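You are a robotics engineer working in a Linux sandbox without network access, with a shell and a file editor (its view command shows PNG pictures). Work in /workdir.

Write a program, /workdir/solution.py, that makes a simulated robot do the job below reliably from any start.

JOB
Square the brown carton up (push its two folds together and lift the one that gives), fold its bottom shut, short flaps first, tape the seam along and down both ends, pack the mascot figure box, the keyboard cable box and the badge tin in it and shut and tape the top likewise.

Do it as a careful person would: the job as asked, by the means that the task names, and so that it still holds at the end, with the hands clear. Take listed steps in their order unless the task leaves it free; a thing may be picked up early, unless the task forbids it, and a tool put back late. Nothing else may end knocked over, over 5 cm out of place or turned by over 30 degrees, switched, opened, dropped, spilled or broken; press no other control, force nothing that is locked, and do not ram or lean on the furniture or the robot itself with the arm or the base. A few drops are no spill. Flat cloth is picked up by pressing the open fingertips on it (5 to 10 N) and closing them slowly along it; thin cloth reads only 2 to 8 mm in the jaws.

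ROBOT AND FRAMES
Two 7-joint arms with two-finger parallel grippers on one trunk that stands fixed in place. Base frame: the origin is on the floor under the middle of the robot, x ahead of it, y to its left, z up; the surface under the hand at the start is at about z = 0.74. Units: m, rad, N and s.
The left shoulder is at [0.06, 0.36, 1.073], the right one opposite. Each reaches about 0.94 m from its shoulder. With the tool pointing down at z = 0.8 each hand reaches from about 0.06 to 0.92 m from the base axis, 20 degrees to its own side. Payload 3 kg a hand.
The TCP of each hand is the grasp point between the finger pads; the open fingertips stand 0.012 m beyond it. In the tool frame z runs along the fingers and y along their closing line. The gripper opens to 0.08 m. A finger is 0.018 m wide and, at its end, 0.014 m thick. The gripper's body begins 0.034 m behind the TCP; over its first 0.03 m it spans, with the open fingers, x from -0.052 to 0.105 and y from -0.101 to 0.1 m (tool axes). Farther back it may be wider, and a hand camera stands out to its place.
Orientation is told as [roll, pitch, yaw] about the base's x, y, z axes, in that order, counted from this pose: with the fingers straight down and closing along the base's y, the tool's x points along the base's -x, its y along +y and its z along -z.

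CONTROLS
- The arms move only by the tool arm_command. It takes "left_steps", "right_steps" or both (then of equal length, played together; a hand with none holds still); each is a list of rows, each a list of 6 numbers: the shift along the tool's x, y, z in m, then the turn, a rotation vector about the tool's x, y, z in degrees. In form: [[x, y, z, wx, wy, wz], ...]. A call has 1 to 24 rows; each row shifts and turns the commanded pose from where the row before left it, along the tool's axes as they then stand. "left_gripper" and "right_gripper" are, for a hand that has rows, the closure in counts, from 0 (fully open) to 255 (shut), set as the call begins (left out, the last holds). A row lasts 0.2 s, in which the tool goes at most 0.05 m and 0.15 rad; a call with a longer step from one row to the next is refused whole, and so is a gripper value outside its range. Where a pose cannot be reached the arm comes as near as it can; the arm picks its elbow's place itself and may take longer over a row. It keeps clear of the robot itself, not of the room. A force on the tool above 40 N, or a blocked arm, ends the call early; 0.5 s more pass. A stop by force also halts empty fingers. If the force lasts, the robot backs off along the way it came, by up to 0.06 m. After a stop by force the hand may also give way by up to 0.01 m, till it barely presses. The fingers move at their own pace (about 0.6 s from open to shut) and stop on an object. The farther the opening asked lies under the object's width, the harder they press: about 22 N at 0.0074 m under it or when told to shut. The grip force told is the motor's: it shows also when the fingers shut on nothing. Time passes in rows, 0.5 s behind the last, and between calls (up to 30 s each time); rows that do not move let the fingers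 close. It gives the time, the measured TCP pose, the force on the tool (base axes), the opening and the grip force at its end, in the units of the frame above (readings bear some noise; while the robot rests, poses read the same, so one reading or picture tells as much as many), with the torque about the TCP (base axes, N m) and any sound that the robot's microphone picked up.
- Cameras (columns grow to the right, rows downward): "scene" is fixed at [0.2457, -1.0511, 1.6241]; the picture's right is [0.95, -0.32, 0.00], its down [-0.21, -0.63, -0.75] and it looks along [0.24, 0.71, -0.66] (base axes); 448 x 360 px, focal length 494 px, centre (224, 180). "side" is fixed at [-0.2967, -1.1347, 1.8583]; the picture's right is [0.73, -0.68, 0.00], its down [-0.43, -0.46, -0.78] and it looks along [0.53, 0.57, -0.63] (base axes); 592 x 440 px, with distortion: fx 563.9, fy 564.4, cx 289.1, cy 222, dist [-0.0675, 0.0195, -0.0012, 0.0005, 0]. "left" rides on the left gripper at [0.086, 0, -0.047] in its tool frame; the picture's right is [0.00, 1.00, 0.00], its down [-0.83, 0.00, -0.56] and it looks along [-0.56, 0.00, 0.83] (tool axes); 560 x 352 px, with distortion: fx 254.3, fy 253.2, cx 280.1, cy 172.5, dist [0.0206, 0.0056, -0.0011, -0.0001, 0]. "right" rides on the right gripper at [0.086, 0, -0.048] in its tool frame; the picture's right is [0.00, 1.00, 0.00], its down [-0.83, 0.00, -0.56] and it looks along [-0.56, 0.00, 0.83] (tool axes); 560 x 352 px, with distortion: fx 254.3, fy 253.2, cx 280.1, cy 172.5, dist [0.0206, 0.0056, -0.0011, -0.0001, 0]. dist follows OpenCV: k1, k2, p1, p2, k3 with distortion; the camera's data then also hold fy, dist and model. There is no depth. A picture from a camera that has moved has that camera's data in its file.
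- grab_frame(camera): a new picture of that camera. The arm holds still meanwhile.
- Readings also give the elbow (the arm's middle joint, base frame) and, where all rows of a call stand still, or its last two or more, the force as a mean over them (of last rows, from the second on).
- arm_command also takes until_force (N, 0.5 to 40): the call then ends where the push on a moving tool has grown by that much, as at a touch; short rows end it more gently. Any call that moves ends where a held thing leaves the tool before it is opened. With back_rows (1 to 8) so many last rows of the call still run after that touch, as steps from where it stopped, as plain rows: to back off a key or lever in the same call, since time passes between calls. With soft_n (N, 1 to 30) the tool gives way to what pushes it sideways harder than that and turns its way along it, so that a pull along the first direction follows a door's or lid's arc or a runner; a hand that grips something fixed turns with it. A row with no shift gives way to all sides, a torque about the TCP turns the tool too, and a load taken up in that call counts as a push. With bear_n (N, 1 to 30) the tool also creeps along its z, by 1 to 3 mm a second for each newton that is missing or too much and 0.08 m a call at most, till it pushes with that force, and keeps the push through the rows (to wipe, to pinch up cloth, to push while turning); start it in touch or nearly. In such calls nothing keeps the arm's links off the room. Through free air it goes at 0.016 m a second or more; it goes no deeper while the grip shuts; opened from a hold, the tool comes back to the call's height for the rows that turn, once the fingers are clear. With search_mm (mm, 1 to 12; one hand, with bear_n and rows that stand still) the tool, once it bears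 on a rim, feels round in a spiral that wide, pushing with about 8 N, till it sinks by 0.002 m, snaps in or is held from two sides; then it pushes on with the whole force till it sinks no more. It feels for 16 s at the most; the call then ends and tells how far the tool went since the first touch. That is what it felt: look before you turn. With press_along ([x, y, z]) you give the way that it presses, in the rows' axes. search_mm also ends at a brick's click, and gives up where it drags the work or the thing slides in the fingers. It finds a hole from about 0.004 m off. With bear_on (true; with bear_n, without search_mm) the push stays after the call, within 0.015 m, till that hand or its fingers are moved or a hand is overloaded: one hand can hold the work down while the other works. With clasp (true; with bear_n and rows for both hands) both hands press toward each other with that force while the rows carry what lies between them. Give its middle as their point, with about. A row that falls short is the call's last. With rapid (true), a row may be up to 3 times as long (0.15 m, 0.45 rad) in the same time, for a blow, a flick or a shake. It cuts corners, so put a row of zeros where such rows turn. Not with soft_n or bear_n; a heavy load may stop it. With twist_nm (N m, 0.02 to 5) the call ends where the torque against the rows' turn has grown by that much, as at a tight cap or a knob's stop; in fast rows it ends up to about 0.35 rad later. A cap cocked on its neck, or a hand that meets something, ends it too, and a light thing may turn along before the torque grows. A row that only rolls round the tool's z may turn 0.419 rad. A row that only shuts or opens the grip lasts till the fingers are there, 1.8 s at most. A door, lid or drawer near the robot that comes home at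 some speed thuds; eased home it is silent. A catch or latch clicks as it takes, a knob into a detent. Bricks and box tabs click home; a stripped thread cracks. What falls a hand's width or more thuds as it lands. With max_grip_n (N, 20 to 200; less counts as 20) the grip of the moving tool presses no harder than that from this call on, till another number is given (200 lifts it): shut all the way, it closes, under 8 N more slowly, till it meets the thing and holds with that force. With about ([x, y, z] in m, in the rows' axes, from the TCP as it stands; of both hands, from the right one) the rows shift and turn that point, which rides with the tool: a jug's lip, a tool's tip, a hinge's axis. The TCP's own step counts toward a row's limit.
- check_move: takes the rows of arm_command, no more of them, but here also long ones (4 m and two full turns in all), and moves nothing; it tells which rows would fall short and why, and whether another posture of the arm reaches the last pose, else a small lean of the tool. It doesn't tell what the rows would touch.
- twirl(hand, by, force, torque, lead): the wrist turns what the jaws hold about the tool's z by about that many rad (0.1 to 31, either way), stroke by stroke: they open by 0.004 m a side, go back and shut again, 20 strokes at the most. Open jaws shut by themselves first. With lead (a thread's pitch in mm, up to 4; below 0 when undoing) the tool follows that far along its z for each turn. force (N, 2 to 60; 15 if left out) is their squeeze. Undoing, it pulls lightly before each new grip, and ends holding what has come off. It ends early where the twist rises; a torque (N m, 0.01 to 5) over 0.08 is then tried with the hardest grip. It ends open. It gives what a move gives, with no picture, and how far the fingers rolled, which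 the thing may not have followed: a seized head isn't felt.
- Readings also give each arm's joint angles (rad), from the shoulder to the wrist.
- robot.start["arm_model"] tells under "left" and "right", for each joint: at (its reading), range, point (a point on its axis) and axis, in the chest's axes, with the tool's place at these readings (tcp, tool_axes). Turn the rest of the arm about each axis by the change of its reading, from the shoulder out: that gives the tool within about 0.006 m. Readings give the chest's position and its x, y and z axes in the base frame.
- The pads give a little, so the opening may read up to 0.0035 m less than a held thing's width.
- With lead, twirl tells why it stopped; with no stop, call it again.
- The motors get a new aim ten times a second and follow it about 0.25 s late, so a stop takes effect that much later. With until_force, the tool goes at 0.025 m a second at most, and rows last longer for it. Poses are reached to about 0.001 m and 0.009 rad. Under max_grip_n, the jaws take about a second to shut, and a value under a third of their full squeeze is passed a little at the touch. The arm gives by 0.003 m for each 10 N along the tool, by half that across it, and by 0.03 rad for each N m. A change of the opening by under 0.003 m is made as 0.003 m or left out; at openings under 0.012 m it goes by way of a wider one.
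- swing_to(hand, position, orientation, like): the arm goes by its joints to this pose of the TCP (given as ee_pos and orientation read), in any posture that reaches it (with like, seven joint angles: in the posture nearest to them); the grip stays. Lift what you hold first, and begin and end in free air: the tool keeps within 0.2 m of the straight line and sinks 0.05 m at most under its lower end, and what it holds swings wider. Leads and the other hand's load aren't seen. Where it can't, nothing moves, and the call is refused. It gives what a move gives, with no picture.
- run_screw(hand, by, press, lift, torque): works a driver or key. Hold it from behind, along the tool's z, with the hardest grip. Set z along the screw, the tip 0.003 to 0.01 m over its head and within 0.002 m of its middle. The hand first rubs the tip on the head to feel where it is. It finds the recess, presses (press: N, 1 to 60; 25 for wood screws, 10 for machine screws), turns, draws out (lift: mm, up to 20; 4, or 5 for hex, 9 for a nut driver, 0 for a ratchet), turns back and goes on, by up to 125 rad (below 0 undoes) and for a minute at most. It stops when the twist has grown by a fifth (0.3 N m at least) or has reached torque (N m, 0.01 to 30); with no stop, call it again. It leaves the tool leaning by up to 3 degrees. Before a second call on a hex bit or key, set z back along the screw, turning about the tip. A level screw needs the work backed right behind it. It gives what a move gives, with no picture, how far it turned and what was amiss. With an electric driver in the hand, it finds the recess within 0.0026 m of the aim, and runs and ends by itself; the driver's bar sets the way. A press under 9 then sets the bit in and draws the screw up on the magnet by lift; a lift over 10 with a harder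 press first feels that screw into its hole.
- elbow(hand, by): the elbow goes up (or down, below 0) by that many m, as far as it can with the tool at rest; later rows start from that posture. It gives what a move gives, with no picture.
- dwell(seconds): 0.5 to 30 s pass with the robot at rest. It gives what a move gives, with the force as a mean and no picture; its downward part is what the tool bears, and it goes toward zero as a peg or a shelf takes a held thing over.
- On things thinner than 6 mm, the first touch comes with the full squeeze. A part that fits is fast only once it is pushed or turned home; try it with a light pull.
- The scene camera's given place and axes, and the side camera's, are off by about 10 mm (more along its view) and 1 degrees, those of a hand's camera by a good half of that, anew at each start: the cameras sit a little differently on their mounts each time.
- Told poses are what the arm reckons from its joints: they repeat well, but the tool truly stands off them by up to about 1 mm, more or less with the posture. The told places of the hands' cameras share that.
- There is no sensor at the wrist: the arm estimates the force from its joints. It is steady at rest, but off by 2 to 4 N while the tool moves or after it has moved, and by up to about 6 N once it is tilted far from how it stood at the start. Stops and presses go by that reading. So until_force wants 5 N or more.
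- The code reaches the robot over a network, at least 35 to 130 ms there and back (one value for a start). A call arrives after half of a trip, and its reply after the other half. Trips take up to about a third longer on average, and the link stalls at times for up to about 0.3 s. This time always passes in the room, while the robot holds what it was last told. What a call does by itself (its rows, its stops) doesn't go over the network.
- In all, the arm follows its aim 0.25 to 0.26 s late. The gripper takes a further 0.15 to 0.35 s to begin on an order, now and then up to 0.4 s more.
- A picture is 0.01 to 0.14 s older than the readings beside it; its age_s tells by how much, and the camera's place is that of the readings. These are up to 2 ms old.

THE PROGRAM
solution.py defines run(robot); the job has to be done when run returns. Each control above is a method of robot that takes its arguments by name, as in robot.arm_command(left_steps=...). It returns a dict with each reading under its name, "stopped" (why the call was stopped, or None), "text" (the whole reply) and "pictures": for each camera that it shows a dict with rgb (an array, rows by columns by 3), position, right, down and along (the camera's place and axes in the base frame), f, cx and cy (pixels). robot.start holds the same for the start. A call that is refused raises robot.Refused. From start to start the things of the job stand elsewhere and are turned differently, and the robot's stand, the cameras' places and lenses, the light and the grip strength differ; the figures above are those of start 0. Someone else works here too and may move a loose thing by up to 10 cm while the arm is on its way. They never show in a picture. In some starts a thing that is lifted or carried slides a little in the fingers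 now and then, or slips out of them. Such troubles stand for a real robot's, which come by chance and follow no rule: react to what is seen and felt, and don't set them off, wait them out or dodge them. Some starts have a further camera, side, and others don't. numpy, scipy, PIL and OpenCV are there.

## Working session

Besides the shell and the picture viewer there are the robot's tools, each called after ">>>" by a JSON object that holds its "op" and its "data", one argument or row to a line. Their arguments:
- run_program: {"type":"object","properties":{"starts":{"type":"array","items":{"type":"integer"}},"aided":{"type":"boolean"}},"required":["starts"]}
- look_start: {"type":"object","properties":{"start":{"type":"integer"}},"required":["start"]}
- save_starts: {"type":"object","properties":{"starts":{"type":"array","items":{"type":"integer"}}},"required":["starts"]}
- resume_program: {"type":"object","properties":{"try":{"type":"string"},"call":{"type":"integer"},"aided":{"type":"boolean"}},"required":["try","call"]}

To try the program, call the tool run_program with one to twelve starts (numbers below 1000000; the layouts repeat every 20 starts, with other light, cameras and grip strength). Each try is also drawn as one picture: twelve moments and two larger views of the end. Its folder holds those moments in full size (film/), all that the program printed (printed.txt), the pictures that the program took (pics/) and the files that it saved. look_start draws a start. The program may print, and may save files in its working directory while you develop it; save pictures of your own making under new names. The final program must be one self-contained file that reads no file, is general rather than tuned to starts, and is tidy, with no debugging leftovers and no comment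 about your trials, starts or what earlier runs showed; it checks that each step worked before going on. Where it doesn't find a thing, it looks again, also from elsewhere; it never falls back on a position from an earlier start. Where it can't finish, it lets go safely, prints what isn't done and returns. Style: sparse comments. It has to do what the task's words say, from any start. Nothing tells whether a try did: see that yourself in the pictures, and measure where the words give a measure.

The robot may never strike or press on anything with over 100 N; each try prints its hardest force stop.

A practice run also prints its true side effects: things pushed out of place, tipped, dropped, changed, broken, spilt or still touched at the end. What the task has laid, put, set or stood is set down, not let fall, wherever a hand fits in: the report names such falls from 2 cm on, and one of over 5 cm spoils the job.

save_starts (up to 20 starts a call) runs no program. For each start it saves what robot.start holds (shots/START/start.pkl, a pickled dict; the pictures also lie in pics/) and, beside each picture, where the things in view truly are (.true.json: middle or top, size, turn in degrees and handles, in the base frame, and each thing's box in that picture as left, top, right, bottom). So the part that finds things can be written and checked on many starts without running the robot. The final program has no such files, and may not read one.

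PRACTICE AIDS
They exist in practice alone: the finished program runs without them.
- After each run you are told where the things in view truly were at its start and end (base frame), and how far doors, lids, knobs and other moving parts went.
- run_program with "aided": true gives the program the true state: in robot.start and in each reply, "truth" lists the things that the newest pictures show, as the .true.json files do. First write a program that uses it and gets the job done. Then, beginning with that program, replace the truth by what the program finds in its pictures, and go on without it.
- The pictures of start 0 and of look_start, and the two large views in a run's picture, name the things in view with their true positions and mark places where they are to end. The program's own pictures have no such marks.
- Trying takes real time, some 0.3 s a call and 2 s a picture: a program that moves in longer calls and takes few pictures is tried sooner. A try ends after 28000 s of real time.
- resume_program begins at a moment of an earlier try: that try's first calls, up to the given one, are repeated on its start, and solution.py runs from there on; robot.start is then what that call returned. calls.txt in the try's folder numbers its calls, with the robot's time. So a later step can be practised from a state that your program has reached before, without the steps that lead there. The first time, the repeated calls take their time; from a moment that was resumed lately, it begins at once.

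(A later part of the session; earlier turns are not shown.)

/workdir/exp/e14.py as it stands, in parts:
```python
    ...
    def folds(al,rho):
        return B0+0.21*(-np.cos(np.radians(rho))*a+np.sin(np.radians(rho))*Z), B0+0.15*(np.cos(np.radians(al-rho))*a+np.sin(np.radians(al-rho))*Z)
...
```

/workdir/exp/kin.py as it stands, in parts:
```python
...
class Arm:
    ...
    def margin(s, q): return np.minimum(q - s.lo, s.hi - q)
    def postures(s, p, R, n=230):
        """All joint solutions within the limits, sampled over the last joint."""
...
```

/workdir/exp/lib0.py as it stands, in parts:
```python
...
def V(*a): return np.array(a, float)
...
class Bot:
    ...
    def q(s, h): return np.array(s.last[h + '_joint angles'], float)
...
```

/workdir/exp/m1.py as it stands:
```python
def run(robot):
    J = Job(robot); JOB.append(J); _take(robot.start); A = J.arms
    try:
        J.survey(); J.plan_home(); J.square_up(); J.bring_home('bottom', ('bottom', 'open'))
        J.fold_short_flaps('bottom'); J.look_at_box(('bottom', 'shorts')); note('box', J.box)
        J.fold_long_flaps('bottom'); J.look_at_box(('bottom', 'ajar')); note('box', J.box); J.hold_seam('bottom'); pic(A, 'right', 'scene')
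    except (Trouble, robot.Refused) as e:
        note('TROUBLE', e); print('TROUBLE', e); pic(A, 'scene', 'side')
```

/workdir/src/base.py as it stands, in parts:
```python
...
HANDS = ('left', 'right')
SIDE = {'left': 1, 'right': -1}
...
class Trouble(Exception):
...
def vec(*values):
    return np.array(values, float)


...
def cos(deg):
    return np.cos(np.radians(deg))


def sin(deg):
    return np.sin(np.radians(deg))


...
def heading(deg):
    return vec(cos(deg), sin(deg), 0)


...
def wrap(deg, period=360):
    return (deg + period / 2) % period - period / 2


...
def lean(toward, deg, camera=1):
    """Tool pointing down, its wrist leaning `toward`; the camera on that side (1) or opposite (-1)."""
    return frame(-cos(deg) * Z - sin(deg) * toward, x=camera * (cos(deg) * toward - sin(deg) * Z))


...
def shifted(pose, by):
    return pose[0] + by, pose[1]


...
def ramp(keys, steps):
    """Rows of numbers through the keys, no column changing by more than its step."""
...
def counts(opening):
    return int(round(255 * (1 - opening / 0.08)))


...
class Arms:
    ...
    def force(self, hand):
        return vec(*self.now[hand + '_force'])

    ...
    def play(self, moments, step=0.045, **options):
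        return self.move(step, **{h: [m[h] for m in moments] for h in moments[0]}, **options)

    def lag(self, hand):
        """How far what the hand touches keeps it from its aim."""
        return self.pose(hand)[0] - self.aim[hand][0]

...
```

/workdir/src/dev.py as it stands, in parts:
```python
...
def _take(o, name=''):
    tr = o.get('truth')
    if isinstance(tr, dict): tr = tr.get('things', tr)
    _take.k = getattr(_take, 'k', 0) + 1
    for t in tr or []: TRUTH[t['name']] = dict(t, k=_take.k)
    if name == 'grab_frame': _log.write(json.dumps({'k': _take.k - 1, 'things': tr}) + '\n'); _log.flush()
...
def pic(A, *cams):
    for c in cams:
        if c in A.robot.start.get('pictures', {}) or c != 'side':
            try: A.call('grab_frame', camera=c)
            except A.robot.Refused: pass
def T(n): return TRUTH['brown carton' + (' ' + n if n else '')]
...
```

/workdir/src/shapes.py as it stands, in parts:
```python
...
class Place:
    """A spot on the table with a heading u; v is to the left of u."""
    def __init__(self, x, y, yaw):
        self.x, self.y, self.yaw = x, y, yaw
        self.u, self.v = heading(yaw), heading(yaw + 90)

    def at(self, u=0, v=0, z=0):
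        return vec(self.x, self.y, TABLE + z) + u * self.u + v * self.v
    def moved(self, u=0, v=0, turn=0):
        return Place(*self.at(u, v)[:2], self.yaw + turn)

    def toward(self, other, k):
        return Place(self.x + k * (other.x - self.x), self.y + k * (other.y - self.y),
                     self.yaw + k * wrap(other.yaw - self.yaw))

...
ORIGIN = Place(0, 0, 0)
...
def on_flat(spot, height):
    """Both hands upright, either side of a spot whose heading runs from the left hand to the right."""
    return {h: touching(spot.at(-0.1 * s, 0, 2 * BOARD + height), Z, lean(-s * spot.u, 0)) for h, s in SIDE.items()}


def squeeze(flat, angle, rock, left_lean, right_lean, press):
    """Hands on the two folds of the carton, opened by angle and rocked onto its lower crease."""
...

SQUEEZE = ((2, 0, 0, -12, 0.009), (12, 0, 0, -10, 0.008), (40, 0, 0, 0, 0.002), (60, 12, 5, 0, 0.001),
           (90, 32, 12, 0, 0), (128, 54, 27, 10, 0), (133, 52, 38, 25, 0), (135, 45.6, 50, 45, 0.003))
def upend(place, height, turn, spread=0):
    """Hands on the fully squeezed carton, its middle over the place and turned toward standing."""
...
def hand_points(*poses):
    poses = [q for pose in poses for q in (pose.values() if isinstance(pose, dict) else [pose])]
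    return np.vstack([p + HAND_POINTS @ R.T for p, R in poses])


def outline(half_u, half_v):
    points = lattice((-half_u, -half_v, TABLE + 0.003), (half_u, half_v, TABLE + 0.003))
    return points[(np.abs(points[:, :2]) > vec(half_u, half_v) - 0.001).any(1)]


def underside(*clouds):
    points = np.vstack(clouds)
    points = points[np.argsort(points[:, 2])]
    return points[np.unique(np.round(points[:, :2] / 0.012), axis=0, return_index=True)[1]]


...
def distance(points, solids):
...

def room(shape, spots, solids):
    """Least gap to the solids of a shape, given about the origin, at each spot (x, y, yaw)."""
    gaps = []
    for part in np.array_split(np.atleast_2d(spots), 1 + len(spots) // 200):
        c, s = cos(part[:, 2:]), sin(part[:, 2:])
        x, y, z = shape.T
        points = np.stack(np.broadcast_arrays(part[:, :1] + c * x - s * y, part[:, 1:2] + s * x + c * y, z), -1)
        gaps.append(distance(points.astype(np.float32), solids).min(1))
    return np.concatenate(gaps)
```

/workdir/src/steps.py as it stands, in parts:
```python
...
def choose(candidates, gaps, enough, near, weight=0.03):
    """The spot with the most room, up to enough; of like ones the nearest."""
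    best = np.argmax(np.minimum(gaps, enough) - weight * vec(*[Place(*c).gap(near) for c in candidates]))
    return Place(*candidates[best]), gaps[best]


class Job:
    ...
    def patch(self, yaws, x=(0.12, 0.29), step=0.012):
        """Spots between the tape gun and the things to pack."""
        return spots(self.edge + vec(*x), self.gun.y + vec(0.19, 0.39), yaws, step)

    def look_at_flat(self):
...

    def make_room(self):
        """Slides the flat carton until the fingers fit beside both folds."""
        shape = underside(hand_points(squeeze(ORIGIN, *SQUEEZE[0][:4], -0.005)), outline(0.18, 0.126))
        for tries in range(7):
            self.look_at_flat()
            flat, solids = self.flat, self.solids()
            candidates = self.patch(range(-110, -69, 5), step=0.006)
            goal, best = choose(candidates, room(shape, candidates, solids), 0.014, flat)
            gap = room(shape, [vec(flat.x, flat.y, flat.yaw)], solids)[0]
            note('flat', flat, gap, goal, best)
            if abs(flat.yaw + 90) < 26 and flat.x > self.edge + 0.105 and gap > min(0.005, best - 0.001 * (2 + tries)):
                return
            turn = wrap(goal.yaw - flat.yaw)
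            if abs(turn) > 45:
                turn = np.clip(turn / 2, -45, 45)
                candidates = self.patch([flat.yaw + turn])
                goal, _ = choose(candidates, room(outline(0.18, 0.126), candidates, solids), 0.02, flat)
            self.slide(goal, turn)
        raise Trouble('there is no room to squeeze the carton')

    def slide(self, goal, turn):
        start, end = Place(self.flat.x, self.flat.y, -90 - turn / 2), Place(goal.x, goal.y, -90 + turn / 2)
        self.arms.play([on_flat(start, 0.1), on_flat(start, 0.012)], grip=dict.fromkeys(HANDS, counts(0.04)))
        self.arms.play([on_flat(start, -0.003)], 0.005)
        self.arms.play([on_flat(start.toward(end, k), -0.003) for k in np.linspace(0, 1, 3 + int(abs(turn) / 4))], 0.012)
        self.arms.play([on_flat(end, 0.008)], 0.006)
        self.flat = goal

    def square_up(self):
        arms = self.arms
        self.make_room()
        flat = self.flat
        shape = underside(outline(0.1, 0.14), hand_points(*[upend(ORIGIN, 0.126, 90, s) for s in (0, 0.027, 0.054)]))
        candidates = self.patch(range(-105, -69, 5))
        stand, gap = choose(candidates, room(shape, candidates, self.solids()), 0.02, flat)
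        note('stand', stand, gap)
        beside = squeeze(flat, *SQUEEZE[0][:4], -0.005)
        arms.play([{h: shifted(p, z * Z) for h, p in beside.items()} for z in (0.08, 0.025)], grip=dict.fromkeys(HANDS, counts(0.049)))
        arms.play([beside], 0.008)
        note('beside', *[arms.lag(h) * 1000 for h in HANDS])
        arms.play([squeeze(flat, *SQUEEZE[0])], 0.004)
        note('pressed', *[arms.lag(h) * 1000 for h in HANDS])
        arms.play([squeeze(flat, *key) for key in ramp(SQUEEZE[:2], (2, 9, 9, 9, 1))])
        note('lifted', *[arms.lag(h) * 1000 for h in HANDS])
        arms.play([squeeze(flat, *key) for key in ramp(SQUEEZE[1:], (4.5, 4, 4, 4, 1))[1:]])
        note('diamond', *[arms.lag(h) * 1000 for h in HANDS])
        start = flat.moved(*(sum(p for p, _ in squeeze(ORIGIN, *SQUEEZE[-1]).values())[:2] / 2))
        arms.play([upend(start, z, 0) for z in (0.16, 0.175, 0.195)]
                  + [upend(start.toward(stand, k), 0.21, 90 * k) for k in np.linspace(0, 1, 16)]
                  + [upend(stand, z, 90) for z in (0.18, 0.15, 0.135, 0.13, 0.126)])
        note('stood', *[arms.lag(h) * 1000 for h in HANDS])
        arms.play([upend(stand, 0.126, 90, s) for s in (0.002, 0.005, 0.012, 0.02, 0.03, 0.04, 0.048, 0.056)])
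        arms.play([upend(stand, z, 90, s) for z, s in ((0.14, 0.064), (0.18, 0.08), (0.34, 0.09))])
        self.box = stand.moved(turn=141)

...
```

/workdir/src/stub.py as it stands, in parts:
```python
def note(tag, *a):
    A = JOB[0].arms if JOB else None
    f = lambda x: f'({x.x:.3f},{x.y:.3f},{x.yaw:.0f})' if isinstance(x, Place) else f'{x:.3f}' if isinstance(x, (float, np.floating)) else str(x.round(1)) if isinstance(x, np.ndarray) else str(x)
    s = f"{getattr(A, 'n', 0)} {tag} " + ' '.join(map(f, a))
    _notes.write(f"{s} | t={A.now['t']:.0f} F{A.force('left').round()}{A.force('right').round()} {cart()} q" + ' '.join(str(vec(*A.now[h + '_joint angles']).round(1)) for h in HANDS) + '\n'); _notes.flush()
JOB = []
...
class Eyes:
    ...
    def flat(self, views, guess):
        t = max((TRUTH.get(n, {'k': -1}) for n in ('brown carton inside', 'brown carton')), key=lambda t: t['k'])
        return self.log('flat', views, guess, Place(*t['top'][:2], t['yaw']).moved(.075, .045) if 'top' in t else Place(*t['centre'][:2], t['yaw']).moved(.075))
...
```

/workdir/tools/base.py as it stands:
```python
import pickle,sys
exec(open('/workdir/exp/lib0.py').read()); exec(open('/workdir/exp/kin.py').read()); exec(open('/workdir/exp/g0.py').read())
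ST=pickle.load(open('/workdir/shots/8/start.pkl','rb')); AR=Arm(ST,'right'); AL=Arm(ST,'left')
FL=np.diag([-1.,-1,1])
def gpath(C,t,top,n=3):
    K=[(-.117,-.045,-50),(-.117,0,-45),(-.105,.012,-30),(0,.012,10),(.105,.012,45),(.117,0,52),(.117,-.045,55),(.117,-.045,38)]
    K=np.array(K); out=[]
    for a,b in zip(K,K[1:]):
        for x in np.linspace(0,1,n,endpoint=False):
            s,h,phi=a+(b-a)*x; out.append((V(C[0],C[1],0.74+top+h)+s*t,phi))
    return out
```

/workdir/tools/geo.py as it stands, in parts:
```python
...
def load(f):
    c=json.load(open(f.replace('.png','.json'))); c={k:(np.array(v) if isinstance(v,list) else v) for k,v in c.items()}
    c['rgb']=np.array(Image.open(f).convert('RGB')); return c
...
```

```bash
cd /workdir; cat runs/051_start0/notes.txt runs/051_start15/notes.txt | cut -c1-290; tail -3 runs/051_start0/calls.txt | cut -c1-200; tail -3 runs/051_start15/calls.txt | cut -c1-200
```

```text
16 home (0.568,-0.206,92) 0.038 | t=13 F[-1. -1. -1.][-1. -0.  2.] C[0.515, -0.175, 0.742] -90.0 0 backB=0 backT=0 backW=178 frontB=0 frontT=0 leftB=0 leftT=0 leftW=2 rightB=-0 rightT=-0 rightW=2 q[ 0.2 -0.1 -0.1  2.   0.1  1.3 -1.7] [-0.2  0.  -0.2  1.9  0.1  1.4 -2.1]
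19 flat (0.515,-0.250,-90) -0.002 (0.611,-0.235,-105) 0.018 | t=16 F[-0. -1.  2.][-1.  0.  1.] C[0.515, -0.175, 0.742] -90.0 0 backB=0 backT=0 backW=178 frontB=0 frontT=0 leftB=0 leftT=0 leftW=2 rightB=-0 rightT=-0 rightW=2 q[ 0.6  0.4  0.2  1.8 -0.1  1.  -0.7] [-0.1 -0.1 -0.   2.5 -0.1  0
27 flat (0.607,-0.237,-103) 0.010 (0.611,-0.235,-105) 0.018 | t=29 F[-0. -0.  1.][-0.  1. -1.] C[0.624, -0.163, 0.742] -103.0 0 backB=0 backT=0 backW=178 frontB=0 frontT=0 leftB=0 leftT=0 leftW=2 rightB=0 rightT=0 rightW=2 q[ 0.5  0.7  0.2  1.3 -0.2  1.2 -1.1] [ 0.   0.  -0.   2.3 -0.   0.
27 stand (0.595,-0.229,-95) 0.025 | t=29 F[-0. -0.  1.][-0.  1. -1.] C[0.624, -0.163, 0.742] -103.0 0 backB=0 backT=0 backW=178 frontB=0 frontT=0 leftB=0 leftT=0 leftW=2 rightB=0 rightT=0 rightW=2 q[ 0.5  0.7  0.2  1.3 -0.2  1.2 -1.1] [ 0.   0.  -0.   2.3 -0.   0.8 -1.3]
29 beside [ 0.9 -0.4  0.3] [ 0.1 -0.4  0.6] | t=35 F[ 0. -1.  1.][-0.  1.  3.] C[0.624, -0.163, 0.742] -103.0 0 backB=0 backT=0 backW=178 frontB=0 frontT=0 leftB=0 leftT=0 leftW=2 rightB=0 rightT=0 rightW=2 q[ 0.5  1.   0.2  1.4 -0.2  0.8 -1.1] [ 0.1  0.5 -0.2  2.3 -0.3  0.4 -1.1]
30 pressed [4.  7.1 0.5] [-2.  -7.9  0.5] | t=37 F[ 3. 15.  2.][ -5. -17.   3.] C[0.625, -0.164, 0.742] -103.0 0 backB=0 backT=0 backW=178 frontB=0 frontT=0 leftB=0 leftT=0 leftW=2 rightB=0 rightT=0 rightW=2 q[ 0.5  1.   0.2  1.4 -0.2  0.8 -1.1] [ 0.1  0.5 -0.2  2.3 -0.3  0.4 -1.1]
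31 lifted [3.8 6.1 0.3] [-1.7 -7.5 -0.2] | t=39 F[ 2. 14.  2.][ -4. -17.   1.] C[0.625, -0.164, 0.749] -103.0 4 backB=0 backT=0 backW=178 frontB=0 frontT=0 leftB=0 leftT=0 leftW=2 rightB=0 rightT=0 rightW=2 q[ 0.5  1.   0.2  1.4 -0.2  0.8 -1.1] [ 0.   0.5 -0.1  2.3 -0.3  0.4 -1.1]
33 diamond [ 2.7 -1.1 17.4] [-1.2 -1.5  5. ] | t=47 F[ 1.  1. 33.][-6. -4. 12.] C[0.631, -0.157, 0.742] -100.0 0 backB=0 backT=0 backW=93 frontB=0 frontT=0 leftB=1 leftT=0 leftW=87 rightB=0 rightT=0 rightW=87 q[-0.1  0.9  0.8  1.6  0.4  0.6 -1.7] [-0.4  0.3  0.4  2.3  1.1  0.8 -2.3]
34 stood [-0.3 -1.   0.5] [ 0.2 -0.2 -0.1] | t=53 F[ 1.  2. -0.][1. 2. 2.] C[0.635, -0.152, 0.747] -97.0 3 backB=0 backT=0 backW=171 frontB=0 frontT=0 leftB=0 leftT=0 leftW=9 rightB=0 rightT=0 rightW=9 q[ 0.3  1.6  0.8  0.5  0.6  1.7 -0.4] [-0.4  1.1  0.3  1.3  0.7  2.1 -0.9]
35 TROUBLE left hand out of reach, approached as far as the arm can | t=54 F[ 1.  0. -0.][1. 4. 0.] C[0.635, -0.152, 0.745] -97.0 2 backB=0 backT=0 backW=172 frontB=0 frontT=0 leftB=0 leftT=0 leftW=8 rightB=0 rightT=0 rightW=8 q[ 0.2  1.6  0.8  0.5  0.6  1.7 -0.4] [-0.4  1.1  0.3  1.3  0.6
16 home (0.544,-0.206,88) 0.036 | t=14 F[ 1. -0.  0.][-1.  2.  1.] C[0.398, -0.161, 0.742] -6.0 0 backB=0 backT=0 backW=178 frontB=0 frontT=0 leftB=0 leftT=0 q[ 0.1 -0.1 -0.   2.   0.1  1.3 -1.7] [-0.2  0.  -0.1  1.8  0.1  1.4 -2.1]
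19 flat (0.472,-0.169,-6) -0.002 (0.370,-0.229,-75) 0.007 | t=18 F[2. 1. 1.][ 0.  2. -0.] C[0.398, -0.161, 0.742] -6.0 0 backB=0 backT=0 backW=178 frontB=0 frontT=0 leftB=0 leftT=0 leftW=2 rightB=-0 q[ 0.4  0.1  0.4  2.3 -0.1  0.8 -0.2] [-0.  -0.   0.1  2.4 -0.   0.7 -1.9]
24 TROUBLE right hand out of reach, approached as far as the arm can | t=33 F[ 2. -2. -0.][0. 2. 1.] C[0.315, -0.169, 0.742] -40.0 0 backB=0 backT=0 backW=178 frontB=0 frontT=0 leftB=0 leftT=0 leftW=2 rightB=-0 q[ 0.5  0.6  0.5  2.  -0.5  0.6 -0.6] [ 0.5  0.1 -0.2  3.   0.4  0.  -1.4]
35 54.3 s arm_command
36 54.5 s grab_frame
37 54.6 s grab_frame
24 32.7 s arm_command
25 32.8 s grab_frame
26 32.9 s grab_frame
```

View /workdir/runs/051_start0/film.png

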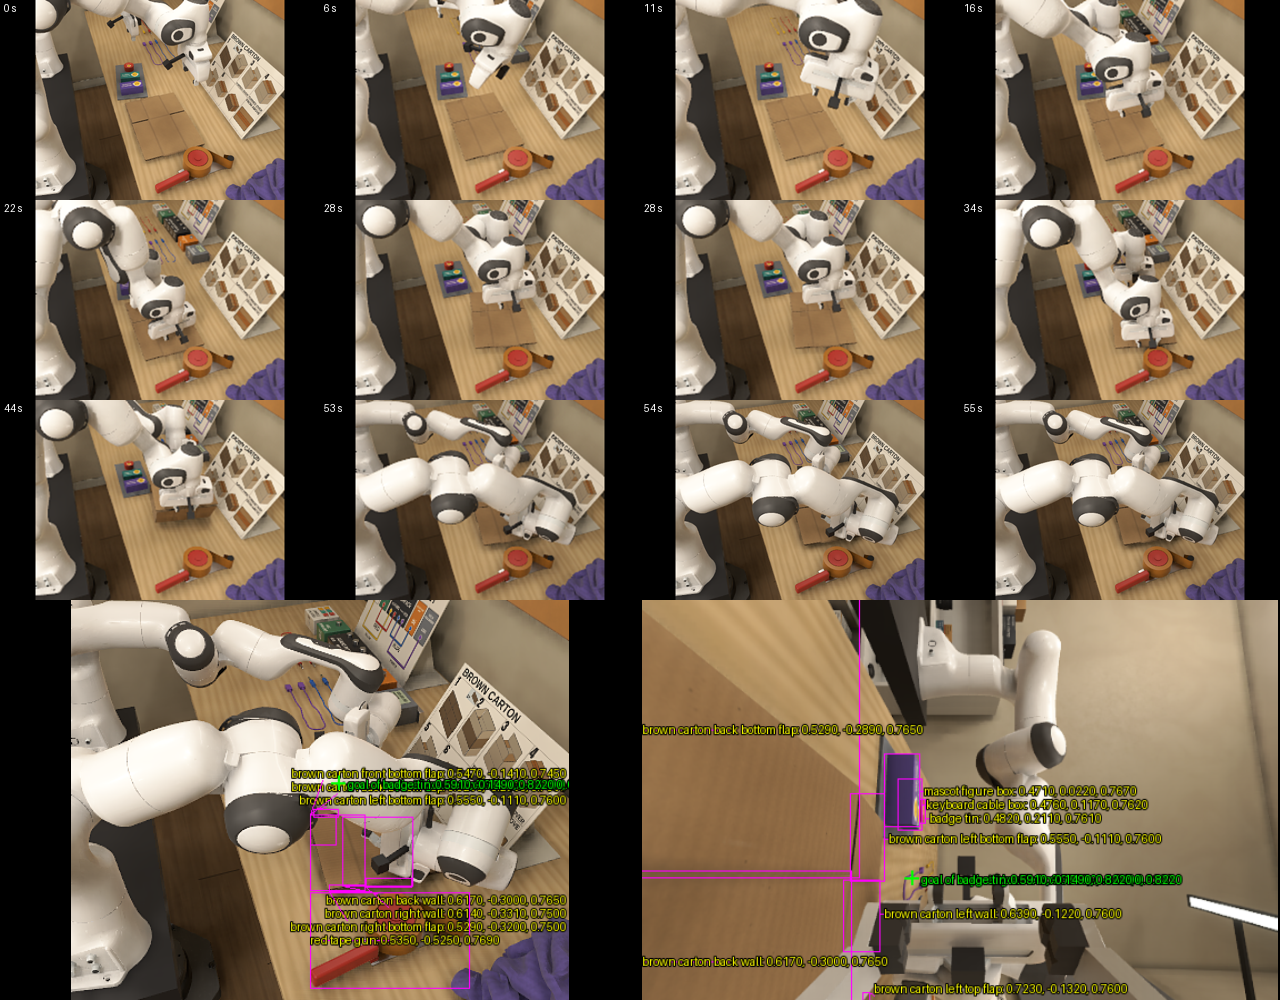

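```bash
cd /workdir && cat > exp/o1.py <<'E'
def run(robot):
    J = Job(robot); JOB.append(J); _take(robot.start); A = J.arms
    pic(A, 'left', 'right'); flat = J.eyes.flat([], None); first = True
    for tl, zl, tr, zr, F in ((0, 0, -12, 0, 26), (0, 0, -12, -2, 26), (0, 0, -12, 2, 26), (0, 0, -8, 0, 26), (0, 0, -5, 0, 26), (0, 0, -5, 0, 20), (0, 0, -12, 0, 33), (2, 0, -12, 0, 26), (0, 1.5, -12, 0, 26), (2, 0, -8, 0, 20)):
        def st(al, pre, up=0):
            s = squeeze(flat, al, 0, tl, tr, pre); return {'left': shifted(s['left'], (zl / 1000 + up) * Z), 'right': shifted(s['right'], (zr / 1000 + up) * Z)}
        push = lambda: (A.force('right') - A.force('left')) @ flat.u / 2
        if first: A.play([st(2, -.005, .08), st(2, -.005, .02)], grip=dict.fromkeys(HANDS, counts(.049))); first = False
        A.play([st(2, -.005)], .008); A.play([st(2, .009)], .004); f0 = push(); pre = .009 + (F - f0) * .0005
        A.play([st(2, pre)], .002); f1 = push(); a1 = T('left wall')['now']
        A.play([st(a, pre) for a in (4, 6, 8, 10, 12)]); print((tl, zl, tr, zr, F), round(f0), round(pre * 1000), round(f1), a1, '->', T('left wall')['now'], round(push()), (A.lag('right') - A.lag('left')) @ flat.u * 500 // 1, T('')['tilt'])
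        A.play([st(a, pre * k) for a, k in ((9, .8), (5, .5), (2, .3), (2, 0), (2, -.4))])
E
./mk.sh src/base.py src/shapes.py src/dev.py src/stub.py src/steps.py exp/o1.py
```

```text
(no output)
```

>>> {"op": "resume_program", "data": {
  "try": "051_start0",
  "call": 27,
  "aided": true
}}

```text
start 0: the program ran to its end; ended at 99 s after 53 calls; force stops 0; side effects: none; picture: runs/052_start0/film.png
truly, at the start (base frame, m): brown carton middle [0.515, -0.175, 0.742], turned -90.0 degrees; mascot figure box middle [0.445, 0.007, 0.767], turned 174.0 degrees; brown carton inside top [0.47, -0.175, 0.818], turned -90.0 degrees; keyboard cable box middle [0.461, 0.1, 0.762], turned 170.0 degrees; badge tin middle [0.477, 0.194, 0.761], turned 170.0 degrees; prize board middle [0.461, 0.1, 0.743], turned 170.0 degrees; brown carton back top flap middle [0.604, -0.325, 0.751], turned to 0.0 degrees (shut 90.0, open 0.0); brown carton back wall middle [0.515, -0.325, 0.751], turned to 178.0 degrees (shut 90.0, open 0.0); brown carton right wall middle [0.515, -0.355, 0.744], turned to 2.0 degrees (shut 90.0, open 0.0); brown carton front top flap middle [0.604, -0.175, 0.742], turned to 0.0 degrees (shut 90.0, open 0.0); brown carton left top flap middle [0.6, -0.145, 0.748], turned to 0.0 degrees (shut 90.0, open 0.0); purple lead middle [0.655, 0.295, 0.743]; brown carton left wall middle [0.515, -0.145, 0.748], turned to 2.0 degrees (shut 90.0, open 0.0); brown carton back bottom flap middle [0.426, -0.325, 0.751], turned to 0.0 degrees (shut 90.0, open 0.0); brown carton right bottom flap middle [0.43, -0.355, 0.744], turned to -0.0 degrees (shut 90.0, open 0.0); red tape gun middle [0.535, -0.525, 0.769], turned 10.0 degrees
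truly, at the end (base frame, m): brown carton middle [0.623, -0.165, 0.742], turned -103.0 degrees; mascot figure box middle [0.471, 0.022, 0.767], turned -179.0 degrees; brown carton inside top [0.58, -0.155, 0.818], turned -103.0 degrees; keyboard cable box middle [0.476, 0.116, 0.762], turned 177.0 degrees; badge tin middle [0.482, 0.211, 0.761], turned 177.0 degrees; brown carton right wall middle [0.583, -0.341, 0.744], turned to 2.0 degrees (shut 90.0, open 0.0); brown carton left wall middle [0.63, -0.136, 0.748], turned to 2.0 degrees (shut 90.0, open 0.0); red tape gun middle [0.535, -0.525, 0.769], turned 10.0 degrees; brown carton back wall middle [0.59, -0.311, 0.751], turned to 178.0 degrees (shut 90.0, open 0.0); brown carton left top flap middle [0.713, -0.155, 0.748], turned to 0.0 degrees (shut 90.0, open 0.0); brown carton right bottom flap middle [0.5, -0.321, 0.744], turned to 0.0 degrees (shut 90.0, open 0.0); brown carton right top flap middle [0.666, -0.359, 0.744], turned to 0.0 degrees (shut 90.0, open 0.0); brown carton left bottom flap middle [0.547, -0.117, 0.748], turned to 0.0 degrees (shut 90.0, open 0.0); brown carton back bottom flap middle [0.503, -0.291, 0.751], turned to 0.0 degrees (shut 90.0, open 0.0); brown carton back top flap middle [0.676, -0.331, 0.751], turned to 0.0 degrees (shut 90.0, open 0.0); brown carton front top flap middle [0.71, -0.185, 0.742], turned to 0.1 degrees (shut 90.0, open 0.0)
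truly, parts that move: brown carton back top flap turns from 90 (shut) to 0 (open) degrees: 0 at the start, 0 to 0 on the way, 0 at the end; brown carton back wall turns from 90 (shut) to 0 (open) degrees: 178 at the start, 167.7 to 178 on the way, 178 at the end; brown carton right wall turns from 90 (shut) to 0 (open) degrees: 2 at the start, 2 to 12.3 on the way, 2 at the end; brown carton front top flap turns from 90 (shut) to 0 (open) degrees: 0 at the start, 0 to 0.1 on the way, 0.1 at the end; brown carton left top flap turns from 90 (shut) to 0 (open) degrees: 0 at the start, 0 to 0 on the way, 0 at the end; brown carton left wall turns from 90 (shut) to 0 (open) degrees: 2 at the start, 2 to 12.3 on the way, 2 at the end; brown carton back bottom flap turns from 90 (shut) to 0 (open) degrees: 0 at the start, 0 to 0 on the way, 0 at the end; brown carton right bottom flap turns from 90 (shut) to 0 (open) degrees: -0 at the start, -0 to -0 on the way, 0 at the end
(0, 0, -12, 0, 26) 15 14 25 2.0 -> 12.0 25 12.0 0
(0, 0, -12, -2, 26) 16 14 25 2.0 -> 12.0 25 12.0 0
(0, 0, -12, 2, 26) 15 14 26 2.0 -> 12.0 25 12.0 0
(0, 0, -8, 0, 26) 16 14 26 2.0 -> 11.9 26 12.0 0
(0, 0, -5, 0, 26) 16 14 25 2.0 -> 12.0 26 12.0 0
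(0, 0, -5, 0, 20) 16 11 19 2.0 -> 11.7 19 9.0 0
(0, 0, -12, 0, 33) 15 18 33 2.0 -> 12.2 32 16.0 0
(2, 0, -12, 0, 26) 16 14 25 2.0 -> 12.1 25 12.0 0
(0, 1.5, -12, 0, 26) 18 13 25 2.0 -> 12.3 24 11.0 0
(2, 0, -8, 0, 20) 16 11 20 2.0 -> 12.2 21 9.0 0
```

```bash
cd /workdir
cat tools/base.py | head -12; cat > tools/r11.py <<'E'
exec(open('/workdir/tools/base.py').read())
import pickle
S=pickle.load(open('shots/8/start.pkl','rb')); A=Arm(S,'right')
for tilt in (0,-12):
  for y in (-.25,-.32,-.38,-.44,-.5):
    out=[]
    for x in (.28,.30,.32,.34,.36,.38,.40):
        R=lean(V(0,-1,0),tilt); p=V(x,y,.755); q=A.postures(p,R); q=q[np.abs(q[:,4])<1.2] if len(q) else q
        d=np.linalg.norm(p-.245*R[:,2]-V(.06,-.36,1.073))
        out.append(f"{d:.2f}:{A.margin(q).min(1).max() if len(q) else -1:5.2f}")
    print(tilt,y,*out)
E
python3 tools/r11.py
```

```text
import pickle,sys
exec(open('/workdir/exp/lib0.py').read()); exec(open('/workdir/exp/kin.py').read()); exec(open('/workdir/exp/g0.py').read())
ST=pickle.load(open('/workdir/shots/8/start.pkl','rb')); AR=Arm(ST,'right'); AL=Arm(ST,'left')
FL=np.diag([-1.,-1,1])
def gpath(C,t,top,n=3):
    K=[(-.117,-.045,-50),(-.117,0,-45),(-.105,.012,-30),(0,.012,10),(.105,.012,45),(.117,0,52),(.117,-.045,55),(.117,-.045,38)]
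    K=np.array(K); out=[]
    for a,b in zip(K,K[1:]):
        for x in np.linspace(0,1,n,endpoint=False):
            s,h,phi=a+(b-a)*x; out.append((V(C[0],C[1],0.74+top+h)+s*t,phi))
    return out
0 -0.25 0.26: 0.08 0.27: 0.12 0.29: 0.16 0.31: 0.21 0.33: 0.26 0.35: 0.31 0.36: 0.36
0 -0.32 0.24: 0.04 0.25: 0.07 0.27: 0.11 0.29: 0.16 0.31: 0.21 0.33: 0.26 0.35: 0.32
0 -0.38 0.23: 0.02 0.25: 0.07 0.27: 0.11 0.29: 0.16 0.31: 0.21 0.33: 0.26 0.35: 0.31
0 -0.44 0.25: 0.06 0.26: 0.09 0.28: 0.14 0.30: 0.18 0.32: 0.23 0.34: 0.29 0.36: 0.34
0 -0.5 0.27: 0.11 0.29: 0.15 0.30: 0.20 0.32: 0.24 0.34: 0.28 0.36: 0.34 0.37: 0.39
-12 -0.25 0.28: 0.10 0.30: 0.15 0.32: 0.19 0.33: 0.24 0.35: 0.29 0.37: 0.34 0.38: 0.39
-12 -0.32 0.25: 0.04 0.27: 0.08 0.29: 0.13 0.30: 0.18 0.32: 0.23 0.34: 0.28 0.36: 0.33
-12 -0.38 0.24: 0.03 0.25: 0.07 0.27: 0.11 0.29: 0.16 0.31: 0.21 0.33: 0.26 0.35: 0.32
-12 -0.44 0.24: 0.02 0.25: 0.09 0.27: 0.14 0.29: 0.18 0.31: 0.22 0.33: 0.28 0.35: 0.33
-12 -0.5 0.25: 0.05 0.27: 0.11 0.29: 0.18 0.30: 0.22 0.32: 0.27 0.34: 0.32 0.36: 0.37
```

```bash
cd /workdir && python3 - <<'E'
s=open('src/shapes.py').read()
a=s.index('def room(shape')
s=s[:a]+'''def spread(points, spots):
    """Points given about the origin, as they lie at each spot (x, y, yaw)."""
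    c, s = cos(spots[:, 2:]), sin(spots[:, 2:])
    x, y, z = points.T
    return np.stack(np.broadcast_arrays(spots[:, :1] + c * x - s * y, spots[:, 1:2] + s * x + c * y, z), -1)


def room(shape, spots, solids):
    parts = np.array_split(spots, 1 + len(spots) // 200)
    return np.concatenate([distance(spread(shape, part).astype(np.float32), solids).min(1) for part in parts])


def in_reach(moments, spots):
    """The spots at which the wrists stay neither too near nor too far from their shoulders."""
    for h, s in SIDE.items():
        wrists = spread(np.array([m[h][0] - 0.245 * m[h][1][:, 2] for m in moments]), spots)
        spans = np.linalg.norm(wrists - vec(0.06, 0.36 * s, 1.073), axis=2)
        spots = spots[((spans > 0.325) & (spans < 0.77)).all(1)]
    return spots
'''
s=s.replace('''        self.u, self.v = heading(yaw), heading(yaw + 90)
''','''        self.u, self.v = heading(yaw), heading(yaw + 90)
        self.spot = np.array([[x, y, yaw]], float)
''')
s=s.replace("SQUEEZE = ((2, 0, 0, -12, 0.009), (12, 0, 0, -10, 0.008),","SQUEEZE = ((2, 0, 0, -12, 0.009), (12, 0, 0, -11, 0.009),")
open('src/shapes.py','w').write(s)
s=open('src/steps.py').read()
a=s.index('    def make_room'); b=s.index("        start = flat.moved(*(sum")
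s=s[:a]+'''    def make_room(self):
        """Slides the flat carton until the fingers fit beside both folds."""
        body = outline(0.18, 0.126)
        shape = underside(hand_points(squeeze(ORIGIN, *SQUEEZE[0][:4], -0.005)), body)
        moments = [squeeze(ORIGIN, *key) for key in SQUEEZE]
        for tries in range(8):
            self.look_at_flat()
            flat, solids = self.flat, self.solids()
            candidates = in_reach(moments, self.patch(range(-110, -69, 5), step=0.006))
            goal, best = choose(candidates, room(shape, candidates, solids), 0.012, flat, 0.05)
            gap = room(shape, flat.spot, solids)[0]
            note('flat', flat, gap, goal, best)
            if (abs(flat.yaw + 90) < 26 and flat.x > self.edge + 0.105 and gap > min(0.004, best - 0.001 * (2 + tries))
                    and (len(in_reach(moments, flat.spot)) or flat.gap(goal) < 0.02)):
                return
            turn = wrap(goal.yaw - flat.yaw)
            stops = self.patch(flat.yaw + np.clip(turn * np.linspace(0.4 * (abs(turn) > 45), 1, 5), -45, 45))
            stops = np.vstack([goal.spot[:int(abs(turn) <= 45)], stops])
            ends = [flat.spot] + [goal.spot] * (abs(turn) < 90)
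            gaps = np.min([room(body, end + k * (stops - end), solids) for end in ends for k in (0.33, 0.67, 1)], 0)
            self.slide(choose(stops, gaps, min(0.002, room(body, flat.spot, solids)[0]), goal, 0.02)[0])
        raise Trouble('there is no room to squeeze the carton')

    def slide(self, goal):
        turn = wrap(goal.yaw - self.flat.yaw)
        start = Place(self.flat.x, self.flat.y, -90 - min(turn, 0))
        end = Place(goal.x, goal.y, start.yaw + turn)
        note('slide', goal)
        self.arms.play([on_flat(start, 0.1), on_flat(start, 0.012)], grip=dict.fromkeys(HANDS, counts(0.04)))
        self.arms.play([on_flat(start, -0.003)], 0.005)
        self.arms.play([on_flat(start.toward(end, k), -0.003) for k in np.linspace(0, 1, 3 + int(abs(turn) / 4))], 0.012)
        self.arms.play([on_flat(end, 0.008)], 0.006)
        self.flat = goal

    def squeezing(self):
        return (self.arms.force('right') - self.arms.force('left')) @ self.flat.u / 2

    def square_up(self):
        arms = self.arms
        self.make_room()
        flat = self.flat
        moments = [upend(ORIGIN, 0.126, 90, s) for s in (0, 0.027, 0.054)]
        candidates = in_reach(moments, self.patch(range(-105, -69, 5), (0.11, 0.29)))
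        shape = underside(outline(0.1, 0.14), hand_points(*moments))
        stand, gap = choose(candidates, room(shape, candidates, self.solids()), 0.02, flat)
        note('stand', stand, gap)
        keys = np.array(SQUEEZE, float)
        beside = squeeze(flat, *keys[0, :4], -0.005)
        arms.play([{h: shifted(p, z * Z) for h, p in beside.items()} for z in (0.08, 0.025)],
                  grip=dict.fromkeys(HANDS, counts(0.049)))
        arms.play([beside], 0.008)
        note('beside', *[arms.lag(h) * 1000 for h in HANDS])
        arms.play([squeeze(flat, *keys[0])], 0.004)
        keys[:2, 4] += np.clip(0.0005 * (26 - self.squeezing()), 0, 0.008)
        arms.play([squeeze(flat, *keys[0])], 0.002)
        note('pressed', *[arms.lag(h) * 1000 for h in HANDS])
        arms.play([squeeze(flat, *key) for key in ramp(keys[:2], (2, 9, 9, 9, 1)) + ramp(keys[1:3], (3.5, 4, 4, 4, 1))[1:]])
        note('lifted', *[arms.lag(h) * 1000 for h in HANDS])
        arms.play([squeeze(flat, *key) for key in ramp(keys[2:], (4.5, 4, 4, 4, 1))[1:]])
        note('diamond', *[arms.lag(h) * 1000 for h in HANDS])
'''+s[b:]
open('src/steps.py','w').write(s)
E
./mk.sh src/base.py src/shapes.py src/dev.py src/stub.py src/steps.py exp/m1.py
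cat > tools/n.sh <<'E'
#!/bin/bash
# n.sh run [from-line] [cols]: notes without joint angles
for d in runs/$1*; do echo "== $d"; tail -n +${2:-1} $d/notes.txt | sed -e 's/ q\[.*//' -e 's/  */ /g' -e 's/\[ /[/g' -e 's/\. / /g' -e 's/\.\]/]/g' -e 's/ [a-z]*[BT]=-\?0\b//g' -e 's/ backW=[0-9]*//' -e 's/ rightW=[0-9]*//' | cut -c1-${3:-200}; done
E
chmod +x tools/n.sh
```

```text
(no output)
```

>>> {"op": "run_program", "data": {
  "starts": [0,15],
  "aided": true
}}

```text
start 0: the program crashed; ended at 17 s after 19 calls; force stops 0; side effects: none; picture: runs/053_start0/film.png
truly, at the start (base frame, m): brown carton middle [0.515, -0.175, 0.742], turned -90.0 degrees; mascot figure box middle [0.445, 0.007, 0.767], turned 174.0 degrees; brown carton inside top [0.47, -0.175, 0.818], turned -90.0 degrees; keyboard cable box middle [0.461, 0.1, 0.762], turned 170.0 degrees; badge tin middle [0.477, 0.194, 0.761], turned 170.0 degrees; prize board middle [0.461, 0.1, 0.743], turned 170.0 degrees; brown carton back top flap middle [0.604, -0.325, 0.751], turned to 0.0 degrees (shut 90.0, open 0.0); brown carton back wall middle [0.515, -0.325, 0.751], turned to 178.0 degrees (shut 90.0, open 0.0); brown carton right wall middle [0.515, -0.355, 0.744], turned to 2.0 degrees (shut 90.0, open 0.0); brown carton front top flap middle [0.604, -0.175, 0.742], turned to 0.0 degrees (shut 90.0, open 0.0); brown carton left top flap middle [0.6, -0.145, 0.748], turned to 0.0 degrees (shut 90.0, open 0.0); purple lead middle [0.655, 0.295, 0.743]; brown carton left wall middle [0.515, -0.145, 0.748], turned to 2.0 degrees (shut 90.0, open 0.0); brown carton back bottom flap middle [0.426, -0.325, 0.751], turned to 0.0 degrees (shut 90.0, open 0.0); brown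 carton right bottom flap middle [0.43, -0.355, 0.744], turned to -0.0 degrees (shut 90.0, open 0.0); red tape gun middle [0.535, -0.525, 0.769], turned 10.0 degrees
truly, at the end (base frame, m): brown carton middle [0.515, -0.175, 0.742], turned -90.0 degrees; mascot figure box middle [0.445, 0.007, 0.767], turned 174.0 degrees; brown carton inside top [0.47, -0.175, 0.818], turned -90.0 degrees; keyboard cable box middle [0.461, 0.1, 0.762], turned 170.0 degrees; badge tin middle [0.477, 0.194, 0.761], turned 170.0 degrees; brown carton left wall middle [0.515, -0.145, 0.748], turned to 2.0 degrees (shut 90.0, open 0.0); brown carton right wall middle [0.515, -0.355, 0.744], turned to 2.0 degrees (shut 90.0, open 0.0); brown carton back wall middle [0.515, -0.325, 0.751], turned to 178.0 degrees (shut 90.0, open 0.0); red tape gun middle [0.535, -0.525, 0.769], turned 10.0 degrees; brown carton left top flap middle [0.6, -0.145, 0.748], turned to 0.0 degrees (shut 90.0, open 0.0); brown carton left bottom flap middle [0.43, -0.145, 0.748], turned to 0.0 degrees (shut 90.0, open 0.0); brown carton right bottom flap middle [0.43, -0.355, 0.744], turned to -0.0 degrees (shut 90.0, open 0.0); brown carton right top flap middle [0.6, -0.355, 0.744], turned to -0.0 degrees (shut 90.0, open 0.0); brown carton back bottom flap middle [0.426, -0.325, 0.751], turned to 0.0 degrees (shut 90.0, open 0.0); brown carton back top flap middle [0.604, -0.325, 0.751], turned to 0.0 degrees (shut 90.0, open 0.0); brown carton front top flap middle [0.604, -0.175, 0.742], turned to 0.0 degrees (shut 90.0, open 0.0)
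truly, parts that move: brown carton back top flap turns from 90 (shut) to 0 (open) degrees: 0 at the start, 0 to 0 on the way, 0 at the end; brown carton back wall turns from 90 (shut) to 0 (open) degrees: 178 at the start, 178 to 178 on the way, 178 at the end; brown carton right wall turns from 90 (shut) to 0 (open) degrees: 2 at the start, 2 to 2 on the way, 2 at the end; brown carton front top flap turns from 90 (shut) to 0 (open) degrees: 0 at the start, 0 to 0 on the way, 0 at the end; brown carton left top flap turns from 90 (shut) to 0 (open) degrees: 0 at the start, 0 to 0 on the way, 0 at the end; brown carton left wall turns from 90 (shut) to 0 (open) degrees: 2 at the start, 2 to 2 on the way, 2 at the end; brown carton back bottom flap turns from 90 (shut) to 0 (open) degrees: 0 at the start, 0 to 0 on the way, 0 at the end; brown carton right bottom flap turns from 90 (shut) to 0 (open) degrees: -0 at the start, -0 to -0 on the way, -0 at the end
Traceback (most recent call last):
  File "solution.py", line 705, in run
    J.survey(); J.plan_home(); J.square_up(); J.bring_home('bottom', ('bottom', 'open'))
                               ~~~~~~~~~~~^^
  File "solution.py", line 594, in square_up
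    self.make_room()
    ~~~~~~~~~~~~~~^^
  File "solution.py", line 573, in make_room
    ends = [flat.spot] + [goal.spot] * (abs(turn) < 90)
                         ~~~~~~~~~~~~^~~~~~~~~~~~~~~~~~
TypeError: can't multiply sequence by non-int of type 'numpy.bool'

start 15: the program crashed; ended at 18 s after 19 calls; force stops 0; side effects: none; picture: runs/053_start15/film.png
truly, at the start (base frame, m): brown carton middle [0.398, -0.161, 0.742], turned -6.0 degrees; mascot figure box middle [0.406, 0.229, 0.767], turned 11.0 degrees; brown carton inside top [0.393, -0.206, 0.818], turned -6.0 degrees; keyboard cable box middle [0.419, 0.135, 0.762], turned 7.0 degrees; badge tin middle [0.431, 0.04, 0.761], turned 7.0 degrees; red tape gun middle [0.43, -0.49, 0.769], turned -1.0 degrees; field recorder middle [0.78, 0.185, 0.77], turned -90.0 degrees; blue lead middle [0.634, 0.295, 0.743]; brown carton back bottom flap middle [0.538, -0.266, 0.751], turned to 0.0 degrees (shut 90.0, open 0.0); purple lead middle [0.555, 0.295, 0.743]; headphone amp middle [0.78, 0.315, 0.777], turned -90.0 degrees; prize board middle [0.419, 0.135, 0.743], turned 7.0 degrees; brown carton front bottom flap middle [0.389, -0.25, 0.742], turned to 0.0 degrees (shut 90.0, open 0.0); carton leaflet middle [0.776, -0.274, 0.873], turned -106.0 degrees; brown carton back wall middle [0.547, -0.178, 0.751], turned to 178.0 degrees (shut 90.0, open 0.0); brown carton left bottom flap middle [0.359, -0.243, 0.748], turned to 0.0 degrees (shut 90.0, open 0.0)
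truly, at the end (base frame, m): brown carton middle [0.398, -0.161, 0.742], turned -6.0 degrees; mascot figure box middle [0.406, 0.229, 0.767], turned 11.0 degrees; brown carton inside top [0.393, -0.206, 0.818], turned -6.0 degrees; keyboard cable box middle [0.419, 0.135, 0.762], turned 7.0 degrees; badge tin middle [0.431, 0.04, 0.761], turned 7.0 degrees; brown carton back bottom flap middle [0.538, -0.266, 0.751], turned to 0.0 degrees (shut 90.0, open 0.0); brown carton left top flap middle [0.377, -0.074, 0.748], turned to 0.0 degrees (shut 90.0, open 0.0); brown carton front top flap middle [0.408, -0.073, 0.742], turned to 0.0 degrees (shut 90.0, open 0.0); brown carton back wall middle [0.547, -0.178, 0.751], turned to 178.0 degrees (shut 90.0, open 0.0); brown carton left wall middle [0.368, -0.158, 0.748], turned to 2.0 degrees (shut 90.0, open 0.0); brown carton back top flap middle [0.557, -0.089, 0.751], turned to 0.0 degrees (shut 90.0, open 0.0); carton leaflet middle [0.776, -0.274, 0.873], turned -106.0 degrees; prize board middle [0.419, 0.135, 0.743], turned 7.0 degrees; brown carton front bottom flap middle [0.389, -0.25, 0.742], turned to 0.0 degrees (shut 90.0, open 0.0); red tape gun middle [0.43, -0.49, 0.769], turned -1.0 degrees; brown carton left bottom flap middle [0.359, -0.243, 0.748], turned to 0.0 degrees (shut 90.0, open 0.0)
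truly, parts that move: brown carton back bottom flap turns from 90 (shut) to 0 (open) degrees: 0 at the start, 0 to 0 on the way, 0 at the end; brown carton front bottom flap turns from 90 (shut) to 0 (open) degrees: 0 at the start, 0 to 0 on the way, 0 at the end; brown carton back wall turns from 90 (shut) to 0 (open) degrees: 178 at the start, 178 to 178 on the way, 178 at the end; brown carton left bottom flap turns from 90 (shut) to 0 (open) degrees: 0 at the start, 0 to 0 on the way, 0 at the end; brown carton back top flap turns from 90 (shut) to 0 (open) degrees: 0 at the start, 0 to 0 on the way, 0 at the end; brown carton front top flap turns from 90 (shut) to 0 (open) degrees: 0 at the start, 0 to 0 on the way, 0 at the end; brown carton left top flap turns from 90 (shut) to 0 (open) degrees: 0 at the start, 0 to 0 on the way, 0 at the end; brown carton right bottom flap turns from 90 (shut) to 0 (open) degrees: -0 at the start, -0 to -0 on the way, -0 at the end
Traceback (most recent call last):
  File "solution.py", line 705, in run
    J.survey(); J.plan_home(); J.square_up(); J.bring_home('bottom', ('bottom', 'open'))
                               ~~~~~~~~~~~^^
  File "solution.py", line 594, in square_up
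    self.make_room()
    ~~~~~~~~~~~~~~^^
  File "solution.py", line 573, in make_room
    ends = [flat.spot] + [goal.spot] * (abs(turn) < 90)
                         ~~~~~~~~~~~~^~~~~~~~~~~~~~~~~~
TypeError: can't multiply sequence by non-int of type 'numpy.bool'
```

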